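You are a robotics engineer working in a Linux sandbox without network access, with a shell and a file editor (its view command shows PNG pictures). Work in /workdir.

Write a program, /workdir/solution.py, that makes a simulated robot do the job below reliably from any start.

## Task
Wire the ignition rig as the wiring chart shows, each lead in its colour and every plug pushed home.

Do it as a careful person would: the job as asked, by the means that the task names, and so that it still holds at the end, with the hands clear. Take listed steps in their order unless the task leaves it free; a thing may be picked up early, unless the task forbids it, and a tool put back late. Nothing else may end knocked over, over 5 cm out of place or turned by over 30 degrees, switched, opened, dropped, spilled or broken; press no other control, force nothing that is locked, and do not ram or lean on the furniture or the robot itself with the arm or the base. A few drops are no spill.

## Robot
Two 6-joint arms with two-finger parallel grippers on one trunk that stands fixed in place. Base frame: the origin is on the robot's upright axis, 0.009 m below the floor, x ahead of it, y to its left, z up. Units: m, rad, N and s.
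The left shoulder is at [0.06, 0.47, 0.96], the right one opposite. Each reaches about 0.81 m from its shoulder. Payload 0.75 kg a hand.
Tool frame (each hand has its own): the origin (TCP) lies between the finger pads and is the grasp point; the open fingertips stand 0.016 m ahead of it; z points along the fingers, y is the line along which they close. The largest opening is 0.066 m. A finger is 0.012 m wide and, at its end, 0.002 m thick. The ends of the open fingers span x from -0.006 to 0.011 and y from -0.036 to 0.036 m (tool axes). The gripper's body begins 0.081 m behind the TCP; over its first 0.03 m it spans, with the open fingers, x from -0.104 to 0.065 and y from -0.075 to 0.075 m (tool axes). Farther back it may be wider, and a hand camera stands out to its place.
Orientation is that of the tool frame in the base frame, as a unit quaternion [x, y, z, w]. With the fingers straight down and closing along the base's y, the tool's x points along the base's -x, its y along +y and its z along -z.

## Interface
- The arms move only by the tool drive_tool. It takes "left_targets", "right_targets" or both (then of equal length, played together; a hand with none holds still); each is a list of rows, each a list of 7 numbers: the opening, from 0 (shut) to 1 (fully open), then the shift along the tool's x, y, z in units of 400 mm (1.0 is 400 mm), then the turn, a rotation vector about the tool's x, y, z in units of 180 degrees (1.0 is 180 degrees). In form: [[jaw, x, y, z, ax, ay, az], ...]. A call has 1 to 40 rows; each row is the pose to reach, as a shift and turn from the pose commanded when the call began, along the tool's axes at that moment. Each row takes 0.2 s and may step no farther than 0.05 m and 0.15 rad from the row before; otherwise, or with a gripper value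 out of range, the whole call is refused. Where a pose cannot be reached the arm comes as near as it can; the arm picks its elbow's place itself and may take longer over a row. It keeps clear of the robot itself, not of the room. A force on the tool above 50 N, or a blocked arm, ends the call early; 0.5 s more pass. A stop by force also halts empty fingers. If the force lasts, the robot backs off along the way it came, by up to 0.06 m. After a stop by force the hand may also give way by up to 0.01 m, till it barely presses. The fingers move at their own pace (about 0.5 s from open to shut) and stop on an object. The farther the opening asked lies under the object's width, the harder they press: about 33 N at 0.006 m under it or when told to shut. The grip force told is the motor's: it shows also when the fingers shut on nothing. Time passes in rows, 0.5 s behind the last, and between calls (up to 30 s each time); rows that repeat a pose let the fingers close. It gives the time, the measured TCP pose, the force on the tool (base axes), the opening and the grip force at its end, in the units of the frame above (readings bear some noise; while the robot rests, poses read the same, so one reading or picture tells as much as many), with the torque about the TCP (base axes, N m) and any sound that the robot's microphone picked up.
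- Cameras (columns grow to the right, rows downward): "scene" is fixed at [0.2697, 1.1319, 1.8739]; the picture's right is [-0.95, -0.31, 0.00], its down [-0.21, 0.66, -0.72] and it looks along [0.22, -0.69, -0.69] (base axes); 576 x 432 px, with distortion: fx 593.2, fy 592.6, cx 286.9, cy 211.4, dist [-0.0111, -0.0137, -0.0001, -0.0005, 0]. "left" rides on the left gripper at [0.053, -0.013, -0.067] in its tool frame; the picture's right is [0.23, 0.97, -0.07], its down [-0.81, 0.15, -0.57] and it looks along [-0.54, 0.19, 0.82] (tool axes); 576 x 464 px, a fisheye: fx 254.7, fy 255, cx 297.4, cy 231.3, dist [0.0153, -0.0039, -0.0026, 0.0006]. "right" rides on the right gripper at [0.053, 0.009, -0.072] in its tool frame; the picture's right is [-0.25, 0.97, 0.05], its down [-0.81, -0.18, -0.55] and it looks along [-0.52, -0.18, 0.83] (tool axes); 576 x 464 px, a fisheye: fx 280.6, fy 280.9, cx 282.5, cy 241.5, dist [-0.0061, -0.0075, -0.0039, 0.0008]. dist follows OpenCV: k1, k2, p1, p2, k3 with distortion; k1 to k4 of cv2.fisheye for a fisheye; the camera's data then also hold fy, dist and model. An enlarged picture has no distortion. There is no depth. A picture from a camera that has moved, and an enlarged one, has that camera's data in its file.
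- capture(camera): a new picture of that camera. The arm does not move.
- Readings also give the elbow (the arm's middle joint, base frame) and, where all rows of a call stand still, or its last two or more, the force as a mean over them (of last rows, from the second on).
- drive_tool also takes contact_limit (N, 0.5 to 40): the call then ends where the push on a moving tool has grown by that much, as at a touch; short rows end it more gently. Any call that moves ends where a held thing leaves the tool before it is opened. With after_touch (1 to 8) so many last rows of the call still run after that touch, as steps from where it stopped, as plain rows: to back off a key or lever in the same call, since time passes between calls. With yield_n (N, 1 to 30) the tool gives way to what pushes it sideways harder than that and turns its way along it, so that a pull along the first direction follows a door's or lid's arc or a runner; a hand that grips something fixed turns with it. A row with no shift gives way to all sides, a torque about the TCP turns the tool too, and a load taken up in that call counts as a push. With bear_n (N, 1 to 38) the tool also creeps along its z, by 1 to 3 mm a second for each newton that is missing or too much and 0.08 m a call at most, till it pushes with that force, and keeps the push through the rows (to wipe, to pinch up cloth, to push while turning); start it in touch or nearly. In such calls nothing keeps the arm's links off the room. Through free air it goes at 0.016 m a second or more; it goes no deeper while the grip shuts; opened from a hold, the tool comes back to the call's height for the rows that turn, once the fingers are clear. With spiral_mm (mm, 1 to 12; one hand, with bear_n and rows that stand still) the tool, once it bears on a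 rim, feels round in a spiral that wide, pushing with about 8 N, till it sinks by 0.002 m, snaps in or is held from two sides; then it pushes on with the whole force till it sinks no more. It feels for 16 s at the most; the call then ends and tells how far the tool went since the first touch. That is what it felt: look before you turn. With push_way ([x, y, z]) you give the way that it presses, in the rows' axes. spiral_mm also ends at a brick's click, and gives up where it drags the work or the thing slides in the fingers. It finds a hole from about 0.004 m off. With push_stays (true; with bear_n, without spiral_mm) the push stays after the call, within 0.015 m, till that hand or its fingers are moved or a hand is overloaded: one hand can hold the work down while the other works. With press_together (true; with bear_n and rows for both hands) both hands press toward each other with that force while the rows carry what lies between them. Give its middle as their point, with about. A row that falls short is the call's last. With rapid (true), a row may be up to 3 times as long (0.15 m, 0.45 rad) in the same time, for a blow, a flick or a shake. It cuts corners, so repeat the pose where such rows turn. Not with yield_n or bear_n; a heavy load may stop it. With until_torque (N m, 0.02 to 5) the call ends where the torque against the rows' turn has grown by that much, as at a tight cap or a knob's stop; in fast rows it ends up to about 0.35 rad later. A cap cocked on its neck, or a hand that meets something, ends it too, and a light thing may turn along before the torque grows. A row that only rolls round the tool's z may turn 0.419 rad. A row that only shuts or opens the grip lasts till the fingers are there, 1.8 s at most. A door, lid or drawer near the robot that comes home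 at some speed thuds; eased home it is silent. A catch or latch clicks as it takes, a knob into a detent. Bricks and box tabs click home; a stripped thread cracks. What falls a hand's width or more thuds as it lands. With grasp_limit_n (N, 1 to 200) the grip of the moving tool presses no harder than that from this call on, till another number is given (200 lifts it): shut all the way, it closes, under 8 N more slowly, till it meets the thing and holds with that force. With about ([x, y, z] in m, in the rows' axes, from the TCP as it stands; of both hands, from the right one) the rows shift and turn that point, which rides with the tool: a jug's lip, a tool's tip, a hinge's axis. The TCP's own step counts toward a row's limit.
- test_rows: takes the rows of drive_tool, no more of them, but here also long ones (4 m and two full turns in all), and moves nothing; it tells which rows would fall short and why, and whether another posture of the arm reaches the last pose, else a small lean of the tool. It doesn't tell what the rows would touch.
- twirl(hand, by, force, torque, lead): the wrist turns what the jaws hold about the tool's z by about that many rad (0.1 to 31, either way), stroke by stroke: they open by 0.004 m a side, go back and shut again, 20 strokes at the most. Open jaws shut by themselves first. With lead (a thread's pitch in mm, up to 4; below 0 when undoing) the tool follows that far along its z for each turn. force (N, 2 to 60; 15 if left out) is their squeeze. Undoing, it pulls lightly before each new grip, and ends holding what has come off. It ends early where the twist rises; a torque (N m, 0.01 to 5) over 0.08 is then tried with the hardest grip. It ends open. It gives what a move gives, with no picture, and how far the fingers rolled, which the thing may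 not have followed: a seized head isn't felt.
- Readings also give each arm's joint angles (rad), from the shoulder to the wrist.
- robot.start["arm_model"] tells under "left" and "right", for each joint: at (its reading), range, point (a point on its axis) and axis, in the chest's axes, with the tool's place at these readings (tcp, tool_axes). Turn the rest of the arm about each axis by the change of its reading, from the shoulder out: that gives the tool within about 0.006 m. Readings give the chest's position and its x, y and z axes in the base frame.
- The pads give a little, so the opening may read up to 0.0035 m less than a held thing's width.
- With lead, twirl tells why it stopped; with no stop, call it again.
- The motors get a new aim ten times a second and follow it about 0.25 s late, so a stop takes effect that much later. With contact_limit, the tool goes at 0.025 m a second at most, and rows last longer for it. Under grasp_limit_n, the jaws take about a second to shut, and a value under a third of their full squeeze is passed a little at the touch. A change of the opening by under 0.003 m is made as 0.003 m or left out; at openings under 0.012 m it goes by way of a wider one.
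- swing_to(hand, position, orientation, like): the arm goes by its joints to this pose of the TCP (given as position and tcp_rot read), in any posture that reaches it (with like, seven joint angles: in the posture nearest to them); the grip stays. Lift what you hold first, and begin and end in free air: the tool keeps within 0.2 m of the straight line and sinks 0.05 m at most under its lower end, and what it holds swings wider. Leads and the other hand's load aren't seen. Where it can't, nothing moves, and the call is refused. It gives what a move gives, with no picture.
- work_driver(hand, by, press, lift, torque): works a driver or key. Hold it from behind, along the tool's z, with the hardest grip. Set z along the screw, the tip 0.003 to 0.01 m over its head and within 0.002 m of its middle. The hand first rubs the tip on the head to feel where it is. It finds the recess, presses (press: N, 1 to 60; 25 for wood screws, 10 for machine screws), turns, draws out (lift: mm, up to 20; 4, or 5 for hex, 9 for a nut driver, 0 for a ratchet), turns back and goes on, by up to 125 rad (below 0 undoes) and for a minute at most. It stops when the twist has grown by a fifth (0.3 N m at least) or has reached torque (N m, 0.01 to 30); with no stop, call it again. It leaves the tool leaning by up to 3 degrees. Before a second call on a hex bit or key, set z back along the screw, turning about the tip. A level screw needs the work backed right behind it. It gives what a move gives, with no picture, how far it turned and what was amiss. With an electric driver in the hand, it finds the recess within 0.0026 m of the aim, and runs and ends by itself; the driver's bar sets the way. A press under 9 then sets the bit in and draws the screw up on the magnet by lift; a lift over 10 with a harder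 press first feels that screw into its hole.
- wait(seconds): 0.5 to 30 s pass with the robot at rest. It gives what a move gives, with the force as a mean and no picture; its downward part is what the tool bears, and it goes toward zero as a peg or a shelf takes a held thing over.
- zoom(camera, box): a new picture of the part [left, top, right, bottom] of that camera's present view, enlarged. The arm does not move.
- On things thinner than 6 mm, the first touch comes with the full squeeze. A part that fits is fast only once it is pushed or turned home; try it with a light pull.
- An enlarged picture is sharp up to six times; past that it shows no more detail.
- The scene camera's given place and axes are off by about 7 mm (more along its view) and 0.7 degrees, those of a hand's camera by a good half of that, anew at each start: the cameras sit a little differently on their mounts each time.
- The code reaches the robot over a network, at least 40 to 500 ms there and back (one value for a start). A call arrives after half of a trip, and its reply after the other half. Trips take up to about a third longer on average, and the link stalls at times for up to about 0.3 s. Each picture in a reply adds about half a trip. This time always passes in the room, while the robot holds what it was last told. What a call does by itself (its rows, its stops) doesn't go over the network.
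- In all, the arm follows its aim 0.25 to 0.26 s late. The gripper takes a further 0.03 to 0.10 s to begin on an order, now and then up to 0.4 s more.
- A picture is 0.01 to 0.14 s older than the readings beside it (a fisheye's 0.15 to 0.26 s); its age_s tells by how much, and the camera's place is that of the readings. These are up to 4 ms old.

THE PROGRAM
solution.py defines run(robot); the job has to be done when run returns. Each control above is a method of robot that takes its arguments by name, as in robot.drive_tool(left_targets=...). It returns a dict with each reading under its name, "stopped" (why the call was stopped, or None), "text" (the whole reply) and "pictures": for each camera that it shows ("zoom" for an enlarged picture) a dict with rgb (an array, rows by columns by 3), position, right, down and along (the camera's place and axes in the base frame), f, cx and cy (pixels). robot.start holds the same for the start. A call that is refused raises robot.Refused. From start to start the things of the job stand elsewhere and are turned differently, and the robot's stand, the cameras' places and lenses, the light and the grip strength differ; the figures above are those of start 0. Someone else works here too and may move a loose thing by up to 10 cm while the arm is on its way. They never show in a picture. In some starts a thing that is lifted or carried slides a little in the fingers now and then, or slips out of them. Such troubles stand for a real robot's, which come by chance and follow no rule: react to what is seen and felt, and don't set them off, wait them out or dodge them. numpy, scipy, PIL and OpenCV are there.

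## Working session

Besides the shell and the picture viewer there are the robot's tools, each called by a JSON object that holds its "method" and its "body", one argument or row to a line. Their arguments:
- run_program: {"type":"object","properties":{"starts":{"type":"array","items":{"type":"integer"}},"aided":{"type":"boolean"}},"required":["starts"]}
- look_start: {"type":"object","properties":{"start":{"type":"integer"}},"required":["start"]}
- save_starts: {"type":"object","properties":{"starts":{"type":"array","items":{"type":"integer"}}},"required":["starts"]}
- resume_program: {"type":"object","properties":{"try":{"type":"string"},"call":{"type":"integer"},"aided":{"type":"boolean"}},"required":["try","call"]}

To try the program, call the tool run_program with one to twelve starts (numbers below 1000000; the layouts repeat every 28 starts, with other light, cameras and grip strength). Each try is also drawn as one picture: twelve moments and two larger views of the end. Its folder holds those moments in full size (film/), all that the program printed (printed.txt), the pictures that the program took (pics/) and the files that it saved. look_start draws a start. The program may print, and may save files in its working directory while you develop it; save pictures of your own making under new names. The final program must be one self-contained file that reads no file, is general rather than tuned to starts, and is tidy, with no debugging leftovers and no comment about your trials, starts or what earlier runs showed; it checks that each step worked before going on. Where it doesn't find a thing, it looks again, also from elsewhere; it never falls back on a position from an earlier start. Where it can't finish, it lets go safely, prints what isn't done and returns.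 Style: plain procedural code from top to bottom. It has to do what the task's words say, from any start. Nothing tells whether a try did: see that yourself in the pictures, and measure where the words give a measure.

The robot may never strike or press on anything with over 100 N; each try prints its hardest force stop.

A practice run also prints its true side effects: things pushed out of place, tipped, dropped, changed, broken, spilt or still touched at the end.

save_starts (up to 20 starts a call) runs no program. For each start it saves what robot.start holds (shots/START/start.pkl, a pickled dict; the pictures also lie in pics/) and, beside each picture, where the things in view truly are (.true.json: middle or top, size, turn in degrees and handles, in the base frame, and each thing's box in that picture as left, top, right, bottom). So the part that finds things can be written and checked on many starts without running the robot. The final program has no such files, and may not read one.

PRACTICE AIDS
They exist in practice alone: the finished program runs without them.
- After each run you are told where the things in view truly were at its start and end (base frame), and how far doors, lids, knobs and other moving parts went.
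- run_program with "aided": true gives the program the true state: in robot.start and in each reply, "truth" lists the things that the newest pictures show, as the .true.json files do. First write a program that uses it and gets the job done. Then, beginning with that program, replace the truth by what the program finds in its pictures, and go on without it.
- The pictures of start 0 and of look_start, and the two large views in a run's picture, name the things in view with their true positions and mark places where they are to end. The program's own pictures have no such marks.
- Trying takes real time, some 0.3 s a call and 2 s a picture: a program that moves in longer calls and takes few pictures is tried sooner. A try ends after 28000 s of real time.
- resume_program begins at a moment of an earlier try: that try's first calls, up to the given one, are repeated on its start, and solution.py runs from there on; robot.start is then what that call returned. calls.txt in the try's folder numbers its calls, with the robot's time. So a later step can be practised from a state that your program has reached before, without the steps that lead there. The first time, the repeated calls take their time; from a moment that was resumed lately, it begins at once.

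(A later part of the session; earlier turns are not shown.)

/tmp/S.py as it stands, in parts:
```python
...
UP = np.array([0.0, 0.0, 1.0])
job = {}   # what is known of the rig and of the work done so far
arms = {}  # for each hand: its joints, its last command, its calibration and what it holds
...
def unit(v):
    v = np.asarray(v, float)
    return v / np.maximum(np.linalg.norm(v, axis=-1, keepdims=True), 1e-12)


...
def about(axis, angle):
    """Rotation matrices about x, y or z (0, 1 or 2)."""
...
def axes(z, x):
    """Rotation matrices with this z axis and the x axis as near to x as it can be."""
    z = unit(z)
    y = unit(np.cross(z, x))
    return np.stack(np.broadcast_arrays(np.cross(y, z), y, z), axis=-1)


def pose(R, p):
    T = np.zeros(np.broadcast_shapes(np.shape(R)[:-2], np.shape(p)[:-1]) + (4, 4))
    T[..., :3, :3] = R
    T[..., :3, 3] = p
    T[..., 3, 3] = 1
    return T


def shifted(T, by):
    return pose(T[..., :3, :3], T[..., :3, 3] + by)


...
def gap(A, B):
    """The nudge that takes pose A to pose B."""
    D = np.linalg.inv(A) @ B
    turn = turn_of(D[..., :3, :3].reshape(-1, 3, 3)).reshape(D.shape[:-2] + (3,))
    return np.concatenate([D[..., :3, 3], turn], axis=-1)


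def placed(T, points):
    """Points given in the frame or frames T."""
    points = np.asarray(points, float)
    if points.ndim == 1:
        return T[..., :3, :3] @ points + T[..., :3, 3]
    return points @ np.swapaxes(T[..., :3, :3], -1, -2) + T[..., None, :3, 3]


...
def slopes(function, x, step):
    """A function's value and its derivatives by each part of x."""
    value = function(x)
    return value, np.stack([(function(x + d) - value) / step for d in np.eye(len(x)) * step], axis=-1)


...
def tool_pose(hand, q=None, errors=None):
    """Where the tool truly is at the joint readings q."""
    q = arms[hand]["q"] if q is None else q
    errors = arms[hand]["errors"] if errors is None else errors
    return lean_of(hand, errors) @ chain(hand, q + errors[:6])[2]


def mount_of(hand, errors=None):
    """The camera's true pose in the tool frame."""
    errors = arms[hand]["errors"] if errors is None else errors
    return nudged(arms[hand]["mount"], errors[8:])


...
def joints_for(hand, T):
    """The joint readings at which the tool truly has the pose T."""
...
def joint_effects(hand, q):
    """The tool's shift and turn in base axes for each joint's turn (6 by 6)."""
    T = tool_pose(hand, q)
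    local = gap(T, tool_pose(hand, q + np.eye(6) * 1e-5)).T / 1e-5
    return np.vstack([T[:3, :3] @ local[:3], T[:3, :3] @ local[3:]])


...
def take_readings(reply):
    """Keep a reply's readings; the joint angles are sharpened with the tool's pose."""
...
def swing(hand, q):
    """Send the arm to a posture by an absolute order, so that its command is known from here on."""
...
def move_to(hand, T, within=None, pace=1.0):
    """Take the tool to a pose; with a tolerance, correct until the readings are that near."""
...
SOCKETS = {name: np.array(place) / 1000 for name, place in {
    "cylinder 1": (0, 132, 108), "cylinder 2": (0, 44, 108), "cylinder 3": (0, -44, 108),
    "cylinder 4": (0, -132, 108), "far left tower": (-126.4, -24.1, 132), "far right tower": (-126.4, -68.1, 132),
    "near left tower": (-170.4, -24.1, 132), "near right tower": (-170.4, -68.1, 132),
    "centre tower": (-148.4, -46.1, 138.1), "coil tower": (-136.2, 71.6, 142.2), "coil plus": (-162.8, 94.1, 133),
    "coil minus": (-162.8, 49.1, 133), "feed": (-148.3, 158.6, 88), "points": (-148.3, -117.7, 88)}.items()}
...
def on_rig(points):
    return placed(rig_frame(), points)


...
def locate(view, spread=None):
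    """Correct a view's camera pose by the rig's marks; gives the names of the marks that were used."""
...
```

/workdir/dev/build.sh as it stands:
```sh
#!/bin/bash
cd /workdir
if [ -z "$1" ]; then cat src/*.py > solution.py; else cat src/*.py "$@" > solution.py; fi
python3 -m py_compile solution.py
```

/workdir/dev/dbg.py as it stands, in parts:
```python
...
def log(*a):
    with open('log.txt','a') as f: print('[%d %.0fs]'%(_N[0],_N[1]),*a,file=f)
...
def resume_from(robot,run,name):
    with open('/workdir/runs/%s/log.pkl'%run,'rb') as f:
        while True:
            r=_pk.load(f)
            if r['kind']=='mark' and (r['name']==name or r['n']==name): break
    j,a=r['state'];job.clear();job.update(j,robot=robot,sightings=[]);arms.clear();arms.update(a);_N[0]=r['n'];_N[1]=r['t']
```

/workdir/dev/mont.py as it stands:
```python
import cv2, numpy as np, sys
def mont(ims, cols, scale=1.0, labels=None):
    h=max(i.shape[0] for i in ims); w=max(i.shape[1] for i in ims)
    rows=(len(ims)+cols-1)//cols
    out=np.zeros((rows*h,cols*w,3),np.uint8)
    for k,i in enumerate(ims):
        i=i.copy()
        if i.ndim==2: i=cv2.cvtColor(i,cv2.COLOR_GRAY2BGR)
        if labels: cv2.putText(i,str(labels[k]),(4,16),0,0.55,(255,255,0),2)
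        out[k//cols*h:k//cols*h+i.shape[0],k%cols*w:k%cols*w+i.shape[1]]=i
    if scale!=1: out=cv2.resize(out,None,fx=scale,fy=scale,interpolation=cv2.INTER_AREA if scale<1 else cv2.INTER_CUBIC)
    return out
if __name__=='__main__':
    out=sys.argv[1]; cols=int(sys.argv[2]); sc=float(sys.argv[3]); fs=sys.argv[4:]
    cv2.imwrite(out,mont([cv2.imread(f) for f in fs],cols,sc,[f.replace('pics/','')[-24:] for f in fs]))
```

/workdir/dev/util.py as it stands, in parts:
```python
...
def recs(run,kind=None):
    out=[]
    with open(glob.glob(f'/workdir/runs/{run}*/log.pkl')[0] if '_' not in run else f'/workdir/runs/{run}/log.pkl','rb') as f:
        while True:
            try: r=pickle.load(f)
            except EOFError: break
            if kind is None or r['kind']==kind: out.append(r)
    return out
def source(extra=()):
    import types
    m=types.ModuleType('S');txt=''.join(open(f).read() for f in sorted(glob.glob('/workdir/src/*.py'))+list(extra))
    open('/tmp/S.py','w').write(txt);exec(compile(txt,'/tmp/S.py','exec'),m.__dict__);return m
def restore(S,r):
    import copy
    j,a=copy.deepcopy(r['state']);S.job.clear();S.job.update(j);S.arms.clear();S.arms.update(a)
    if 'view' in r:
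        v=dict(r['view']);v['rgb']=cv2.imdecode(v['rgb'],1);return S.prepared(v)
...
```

View /workdir/v/a.png

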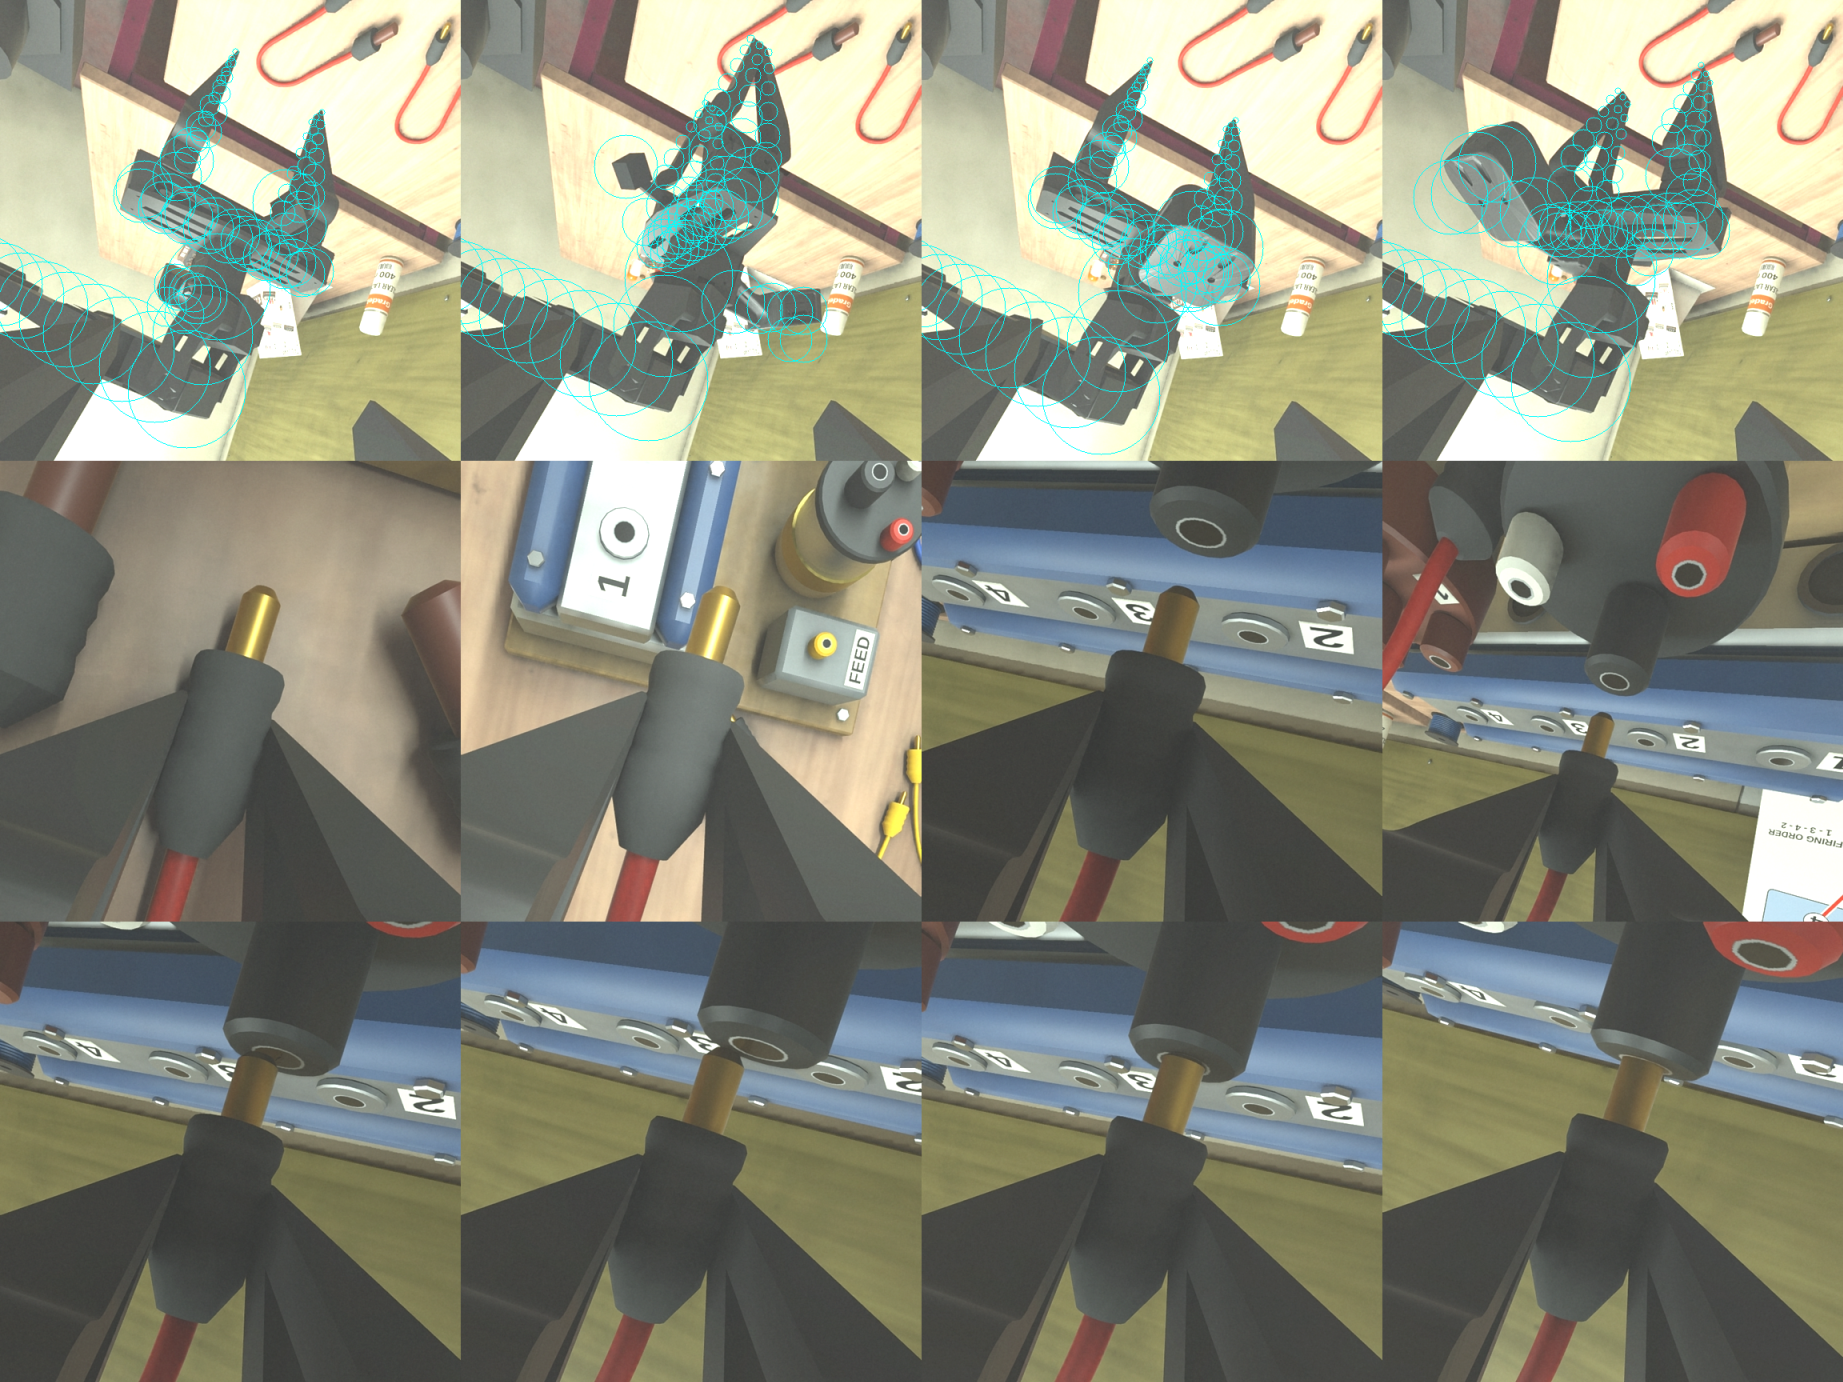

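```bash
cd /workdir && cat > dev/e7.py <<'EOF'
def run(robot):
    resume_from(robot,'010_start18','cal');h='left'
    T=pose(axes(unit([.55,-.55,-.62]),[-1,1,0]),[.45,.12,1.05])
    move_to(h,shifted(T,UP*.03));move_to(h,T);q0=arms[h]['q'].copy();T0=tool_pose(h);log(q0)
    def rep(tag,r):
        take_readings(r);g=gap(T0,tool_pose(h))*1000;log(tag,g.round(1),((arms[h]['q']-q0)*1000).round(1))
    def step(d,n=1,**o): return robot.drive_tool(left_targets=[[1,*(np.array(d)/400),0,0,0]]*n,**o)
    for k in range(4): rep('zero',step([0,0,0]))
    for k in range(6): rep('tiny',step([0,.01*(-1)**k,0]))
    for k in range(14): rep('y.3',step([0,.3,0]))
    for k in range(8): rep('y.3x4',step([0,.3,0],4))
    for k in range(12): rep('bf',step([0,-10*(-1)**k,0]))
    for k in range(8): rep('slow',robot.drive_tool(left_targets=[[1,0,-(-1)**k*j/400,0,0,0,0] for j in range(1,11)]))
    for k in range(8):
        swing(h,joints_for(h,T@pose(np.eye(3),[0,.005*(-1)**k,0])));log('swing',(gap(T0,tool_pose(h))*1000).round(1),((arms[h]['q']-q0)*1000).round(1))
EOF
dev/build.sh dev/e7.py dev/dbg.py
```

```text
(no output)
```

{"method": "resume_program", "body": {
  "try": "010_start18",
  "call": 40
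}}

```text
start 18: the program ran to its end; ended at 180 s after 62 calls; force stops 0; side effects: none; picture: runs/012_start18/film.png
truly, at the start (base frame, m): red plug lead middle [0.541, 0.46, 0.749]; short black plug middle [0.516, 0.36, 0.753], turned 158.0 degrees; long black plug middle [0.555, 0.342, 0.756], turned 50.0 degrees; red plug lead middle [0.36, 0.4, 0.749]; short black plug middle [0.421, 0.31, 0.753], turned 80.0 degrees; long black plug middle [0.462, 0.345, 0.756], turned 171.0 degrees; red plug lead middle [0.457, -0.375, 0.749]; short black plug middle [0.454, -0.262, 0.753], turned 107.0 degrees; long black plug middle [0.518, -0.278, 0.756], turned 146.0 degrees; red plug lead middle [0.652, -0.311, 0.749]; short black plug middle [0.58, -0.23, 0.753], turned 90.0 degrees; long black plug middle [0.623, -0.199, 0.756], turned 168.0 degrees; blue coil lead middle [0.324, 0.037, 0.749]; short black plug middle [0.249, 0.154, 0.753], turned 50.0 degrees; short black plug middle [0.344, -0.105, 0.753], turned 169.0 degrees; yellow wire middle [0.229, 0.378, 0.748]
truly, at the end (base frame, m): red plug lead middle [0.541, 0.46, 0.749]; short black plug middle [0.516, 0.36, 0.753], turned 158.0 degrees; long black plug middle [0.555, 0.342, 0.756], turned 50.0 degrees; red plug lead middle [0.36, 0.4, 0.749]; short black plug middle [0.421, 0.31, 0.753], turned 80.0 degrees; long black plug middle [0.462, 0.345, 0.756], turned 171.0 degrees; red plug lead middle [0.457, -0.375, 0.749]; short black plug middle [0.454, -0.262, 0.753], turned 107.0 degrees; long black plug middle [0.518, -0.278, 0.756], turned 146.0 degrees; red plug lead middle [0.652, -0.311, 0.749]; short black plug middle [0.58, -0.23, 0.753], turned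 90.0 degrees; long black plug middle [0.623, -0.199, 0.756], turned 168.0 degrees; blue coil lead middle [0.324, 0.037, 0.749]; short black plug middle [0.249, 0.154, 0.753], turned 50.0 degrees; short black plug middle [0.344, -0.105, 0.753], turned 169.0 degrees; yellow wire middle [0.229, 0.378, 0.748]
```

```bash
cd /workdir && cut -c1-200 runs/012*/log.txt | tr -s ' ' | cut -d' ' -f3-
```

```text
[ 0.7146 0.075 1.7744 0.1242 0.3908 -0.1708]
zero [ 0.2 0.1 0.1 -0.1 0.6 -0.1] [-0.1 0.2 0.3 -0. 0. -0. ]
zero [ 0.2 0.1 0.1 -0.1 0.6 -0.1] [-0.1 0.2 0.3 -0. 0. -0. ]
zero [ 0.2 0.1 0.1 -0.1 0.6 -0.1] [-0.1 0.2 0.3 -0. 0. -0. ]
zero [ 0.2 0.1 0.1 -0.1 0.6 -0.1] [-0.1 0.2 0.3 -0. 0. -0. ]
tiny [ 0.2 0.1 0.1 -0.1 0.6 -0.1] [-0.1 0.2 0.3 -0. 0. -0. ]
tiny [ 0.2 0.1 0.1 -0.1 0.6 -0.1] [-0.1 0.2 0.3 -0. 0. -0. ]
tiny [ 0.2 0.1 0.1 -0.1 0.6 -0.1] [-0.1 0.2 0.3 -0. 0. -0. ]
tiny [ 0.2 0.1 0.1 -0.1 0.6 -0.1] [-0.1 0.2 0.3 -0. 0. -0. ]
tiny [ 0.2 0.1 0.1 -0.1 0.6 -0.1] [-0.1 0.2 0.3 -0. 0. -0. ]
tiny [ 0.2 0.1 0.1 -0.1 0.6 -0.1] [-0.1 0.2 0.3 -0. 0. -0. ]
y.3 [ 0.3 -0.3 0.3 1.8 0.7 0.4] [-0.1 0.6 0.4 4.9 0. -5.1]
y.3 [ 0.3 -0.3 0.3 1.8 0.7 0.4] [-0.1 0.6 0.4 4.9 0. -5.1]
y.3 [ 0.7 -0.6 0.1 3.6 0.8 2.7] [ -0.3 -0.4 2.1 9.9 -0.1 -12.1]
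y.3 [ 0.7 -0.8 0.1 4.5 0.9 4.3] [ -0.4 -0.4 2.1 12.2 0.1 -15.9]
y.3 [ 0.7 -0.8 0.1 4.5 0.9 4.3] [ -0.4 -0.4 2.1 12.2 0.1 -15.9]
y.3 [ 0.7 -0.8 0.1 4.5 0.9 4.3] [ -0.4 -0.4 2.1 12.2 0.1 -15.9]
y.3 [ 0.7 -0.8 0.1 4.5 0.9 4.3] [ -0.4 -0.4 2.1 12.2 0.1 -15.9]
y.3 [ 0.7 -1.1 0.2 6.3 0.8 5.3] [ -0.4 -0.2 2.1 16.9 0. -21.2]
y.3 [ 0.7 -1.1 0.2 6.3 0.8 5.3] [ -0.4 -0.2 2.1 16.9 0. -21.2]
y.3 [ 0.7 -1.1 0.2 6.3 0.8 5.3] [ -0.4 -0.2 2.1 16.9 0. -21.2]
y.3 [ 0.7 -1.1 0.2 6.3 0.8 5.3] [ -0.4 -0.2 2.1 16.9 0. -21.2]
y.3 [ 1.3 -1.6 0.5 8.5 1.6 4.6] [ -0.4 0.5 3.1 22.9 -0.3 -26.2]
y.3 [ 1.3 -1.7 0.5 9.6 1.5 5.9] [ -0.6 0.5 3.1 25.8 -0.3 -30.2]
y.3 [ 1.2 -1.8 0.6 9.7 1.4 6. ] [ -0.4 0.6 3. 25.8 -0.3 -30.2]
y.3x4 [ 2.5 -1.9 0.6 12.6 6.8 12.1] [ -1.7 0.5 3.6 33.1 5.2 -43.9]
y.3x4 [ 2.8 -1.8 0.6 12.8 8.5 12.7] [ -2. 0.6 3.6 33.3 7. -44.8]
y.3x4 [ 2.8 -1.8 0.6 12.8 8.5 12.7] [ -2. 0.6 3.6 33.3 7. -44.8]
y.3x4 [ 3.2 -1.2 1. 13.3 9.4 13.1] [ -4. 1.7 3.6 38.1 7.2 -51. ]
y.3x4 [ 3.4 -0.3 1.1 12.4 9.6 13.1] [ -6. 2. 3.6 40. 7.2 -54. ]
y.3x4 [ 3.4 -0.3 1.1 12.4 9.6 13.1] [ -6. 2. 3.6 40. 7.2 -54. ]
y.3x4 [ 3.4 -0.3 1.1 12.4 9.6 13.1] [ -6. 2. 3.6 40. 7.2 -54. ]
y.3x4 [ 3.4 -0.3 1.1 12.4 9.6 13.1] [ -6. 2. 3.6 40. 7.2 -54. ]
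bf [ 3.9 -3.7 1.4 4.7 13.4 8.4] [ 7.7 2.3 3.4 -7.3 7.4 2.8]
bf [ 3.6 -0.2 1.1 11.7 11.4 11.5] [ -5.7 2.1 3.4 36.6 8.9 -49.2]
bf [ 4.2 -4.4 1.5 4.8 15.3 9.3] [ 9.5 2.6 3. -11.2 9.2 6.7]
bf [ 3.6 -0.7 1.2 14.4 11.1 9.8] [ -5.9 2.5 3.3 43.7 8.9 -54.1]
bf [ 3.5 -2.4 1.3 6.7 11.8 6. ] [ 3.1 2.2 3. 7.2 7.2 -11. ]
bf [ 3.2 1. 1.1 13.8 8.5 8.5] [-10.2 2.4 3.4 51.9 7. -63. ]
bf [ 3. -2.8 1.5 7.8 9.6 6.5] [ 3.5 2.9 2.6 10.2 5. -13.9]
bf [ 2.7 0.3 1.2 15.1 6.2 7.7] [ -8.9 2.7 3.1 53.9 4.7 -63.2]
bf [ 3.3 -2.6 1.5 7.2 10.2 5.4] [ 3.3 2.7 3.1 9. 5.1 -12. ]
bf [ 2.8 1.6 1. 13.9 7.3 6.7] [-11.9 2.3 2.8 55.9 6.8 -66. ]
bf [ 3.5 -2.7 1.4 7.6 11.8 5.2] [ 3.2 2.6 2.9 9.1 7.2 -11.8]
bf [ 4.3 1. 1.4 14.5 12.9 7.7] [-10.6 3. 3.9 52.3 10.5 -62.8]
slow [ 3.7 -2.8 1.9 6.4 11.6 4.9] [ 4.3 3.8 3. 4.9 5.3 -7. ]
slow [ 2.9 -0.2 1.5 15.5 6. 8.2] [ -7.9 3.2 3.9 53.8 3.3 -63.1]
slow [ 3.3 -2.9 1.9 6.2 9.7 5.1] [ 4.5 3.7 3. 4.8 3.3 -7.1]
slow [ 3.4 0.3 1.4 15.4 9.3 7.4] [ -9.2 3.1 3.3 53.8 7.3 -63.1]
slow [ 3.6 -3.2 2. 6.4 11.5 4.4] [ 5.3 4. 2.7 2.9 5.2 -4.1]
slow [ 3.7 -0.2 1.5 15.4 10.1 7.4] [ -7.7 3.3 3.6 50.7 7.3 -59.3]
slow [ 3.5 -2.3 1.8 6.3 11. 5.9] [ 3. 3.7 2.7 7.2 5.2 -11. ]
slow [ 3.5 0.3 1.9 15.8 8.4 7.3] [ -9.2 4.5 3.5 56. 5. -65.1]
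swing [ 7.4 0.7 4.2 16.8 23.2 7.7] [-10.8 10.5 3.5 55.6 14.1 -66.5]
swing [ 8. -2.1 4.5 8.1 27.2 0.3] [ 1.5 10.6 3.5 9.9 14. -9.1]
swing [ 7. 1.2 4.3 12. 22.1 2.2] [ -9.3 10.8 2.9 41.8 11.9 -47.3]
swing [ 7.7 -2.9 4.5 5.3 26.3 -0.7] [ 5.3 10.6 3. -3.9 12.7 7. ]
swing [ 7.1 1.1 4.2 12.2 22.3 3.6] [ -9.3 10.4 3.2 42.1 12.2 -49. ]
swing [ 7.7 -2.7 4.4 5.6 27.2 -0.9] [ 4.5 10.3 2.6 -2.1 14.3 5. ]
swing [ 7.3 1.6 4.2 12.2 22.7 3. ] [-10.5 10.3 3.5 44.1 12.6 -51. ]
swing [ 7.7 -2.6 4.5 5.5 27.3 -0.9] [ 4.4 10.6 2.6 -2.1 14.2 5. ]
END real 52 cpu 1
```

```bash
cd /workdir && cat > dev/t.py <<'EOF'
import sys,time;sys.path.insert(0,'dev')
from util import *
S=source()
for r in recs('011','view'):
    if r['n']<80: continue
    v=restore(S,r);h='left';b=v['pose'];q=v['q'];az=S.job['rig'][3]-.6;Rz=S.about(2,az)
    S.JOINT_PLAY=np.array([.014,.01,.01,.02,.02,.02])
    names=S.locate(v);p=S.on_rig(S.SOCKETS['coil tower']);corr=S.placed(v['pose']@np.linalg.inv(b),p)-p
    if len(names)<3: print(r['n'],names);continue
    _,J=S.slopes(lambda d:S.gap(b,S.tool_pose(h,q+d)@S.mount_of(h)),np.zeros(6),1e-6)
    dq=np.linalg.solve(J.T@v['sureness']@J+np.eye(6)/.02**2,J.T@v['sureness']@S.gap(b,v['pose']))
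    print(r['n'],len(names),'corr',(corr@Rz*1000).round(1),'dq',(dq*1000).round(0),'F',(S.arms[h]['force']@Rz).round(1),'tau',(S.joint_effects(h,q)[:3].T@S.arms[h]['force']).round(1))
EOF
python3 dev/t.py | tr -s ' '
```

```text
80 13 corr [-0.4 0. 0.4] dq [-1. -2. 2. 4. -3. -6.] F [ 6.5 -3.4 -0.6] tau [ 0.8 0.2 -2. -0.2 -0.7 0. ]
81 21 corr [-0.6 0.2 0.2] dq [-1. -2. 2. 3. -3. -7.] F [ 6.5 -3.4 -0.6] tau [ 0.8 0.2 -2. -0.2 -0.7 0. ]
88 11 corr [-0.6 0.3 0.2] dq [-2. -3. 2. 2. -4. -3.] F [ 1. -1.7 1.6] tau [ 0.7 -0.8 -1.1 -0.1 -0.1 -0. ]
94 9 corr [-1. -0.1 0.3] dq [ 2. -3. 2. 11. 2. -10.] F [-0.4 0.1 5.2] tau [-0. -2.4 -1.8 -0.2 0.5 -0. ]
100 6 corr [-1. 0.4 0.3] dq [-2. -4. 3. 0. -5. -3.] F [-9.4 3.1 12.9] tau [-0.4 -5.9 -1.7 -0.2 1.2 -0. ]
106 6 corr [-1.1 0.5 0.5] dq [-1. -5. 4. -2. -3. -1.] F [-11.1 3.6 20.5] tau [-0.4 -9.5 -4. -0.4 2.1 -0. ]
111 5 corr [-1.2 0.5 0.5] dq [-1. -5. 4. -0. -4. -2.] F [-12.5 4.9 25.4] tau [ -0.9 -11.8 -5.3 -0.5 3. -0. ]
117 7 corr [-0.6 0.5 0. ] dq [-2. -3. 2. -1. -4. -1.] F [ 8.6 -1.7 4. ] tau [-0.2 -2.1 -4.2 -0.5 0.8 0. ]
123 8 corr [-0.7 -0.6 -0. ] dq [ 2. -1. 2. 0. 1. 0.] F [ 5.6 -2.4 -4.7] tau [ 0.5 2. -0.2 -0. -0.5 0. ]
126 9 corr [-0.8 -0. 0.2] dq [ 0. -2. 3. -0. -0. -1.] F [ 2.7 0.3 -4.4] tau [-0.4 2. 0.9 0.1 -0.1 0. ]
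130 13 corr [-0.8 -0.6 -0.2] dq [-2. -2. 2. 2. -7. -3.] F [ 0.7 -0.7 -3.4] tau [ 0.3 1.6 1. 0.1 -0.2 -0. ]
132 8 corr [-0.6 0.5 -0.1] dq [-2. -2. 1. 1. -6. -3.] F [1.4 0.3 5. ] tau [-0.3 -2.3 -2.2 -0.2 0.8 0. ]
133 15 corr [-0.8 0.4 -0.1] dq [-2. -3. 3. -5. -3. 7.] F [1.4 0.3 5. ] tau [-0.3 -2.3 -2.2 -0.2 0.8 0. ]
143 ['bolt', 'cylinder 2']
145 8 corr [-1. 0.1 0. ] dq [ 0. -3. 3. -1. -2. -1.] F [-0.4 -0.8 -6.8] tau [ 0.4 3.2 2.6 0.3 -1. 0. ]
151 7 corr [-0.8 0.2 -0.1] dq [-1. -3. 2. -3. -4. 1.] F [ 0.9 -2.8 -5.4] tau [ 1.2 2.5 1.4 0. -1. 0. ]
152 15 corr [-0.8 0.3 0. ] dq [-2. -3. 2. -1. -5. -1.] F [ 0.9 -2.8 -5.4] tau [ 1.2 2.5 1.4 0. -1. 0. ]
163 ['bolt', 'cylinder 2']
165 8 corr [-0.9 0.5 0. ] dq [-2. -4. 3. -3. -7. -1.] F [-0.4 -0.2 -6.6] tau [ 0.2 3.1 2.6 0.3 -0.9 0. ]
169 7 corr [-0.9 0.5 -0.1] dq [-3. -3. 2. -2. -6. 0.] F [1.6 1.2 3.1] tau [-0.7 -1.5 -1.5 -0.1 0.7 0. ]
170 15 corr [-0.7 0.3 -0. ] dq [-2. -3. 2. -4. -5. 0.] F [1.6 1.2 3.1] tau [-0.7 -1.5 -1.5 -0.1 0.7 0. ]
181 ['cylinder 2', 'bolt']
183 8 corr [-0.6 0.6 -0.1] dq [-2. -2. 2. 1. -2. 1.] F [ 0.4 -2.3 -5.8] tau [ 1. 2.7 1.8 0.1 -1. -0. ]
186 7 corr [-0.7 0.3 0.2] dq [-2. -4. 2. -4. -5. 1.] F [ 1.9 0. -1.2] tau [-0.2 0.5 -0.1 0. -0. -0. ]
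187 15 corr [-0.8 0.4 0.2] dq [-2. -4. 2. -0. -5. -2.] F [ 1.9 0. -1.2] tau [-0.2 0.5 -0.1 0. -0. -0. ]
198 4 corr [-0.5 0.8 0. ] dq [-3. -3. 2. -4. -4. 1.] F [-6.3 0.5 8.3] tau [ 0.5 -3.7 -1.1 -0.2 0.8 0. ]
200 9 corr [-0.8 0.3 -0.3] dq [-2. -2. 2. -0. -5. 0.] F [ 0.9 -1.8 -5. ] tau [ 0.7 2.3 1.4 0.1 -0.8 0. ]
```

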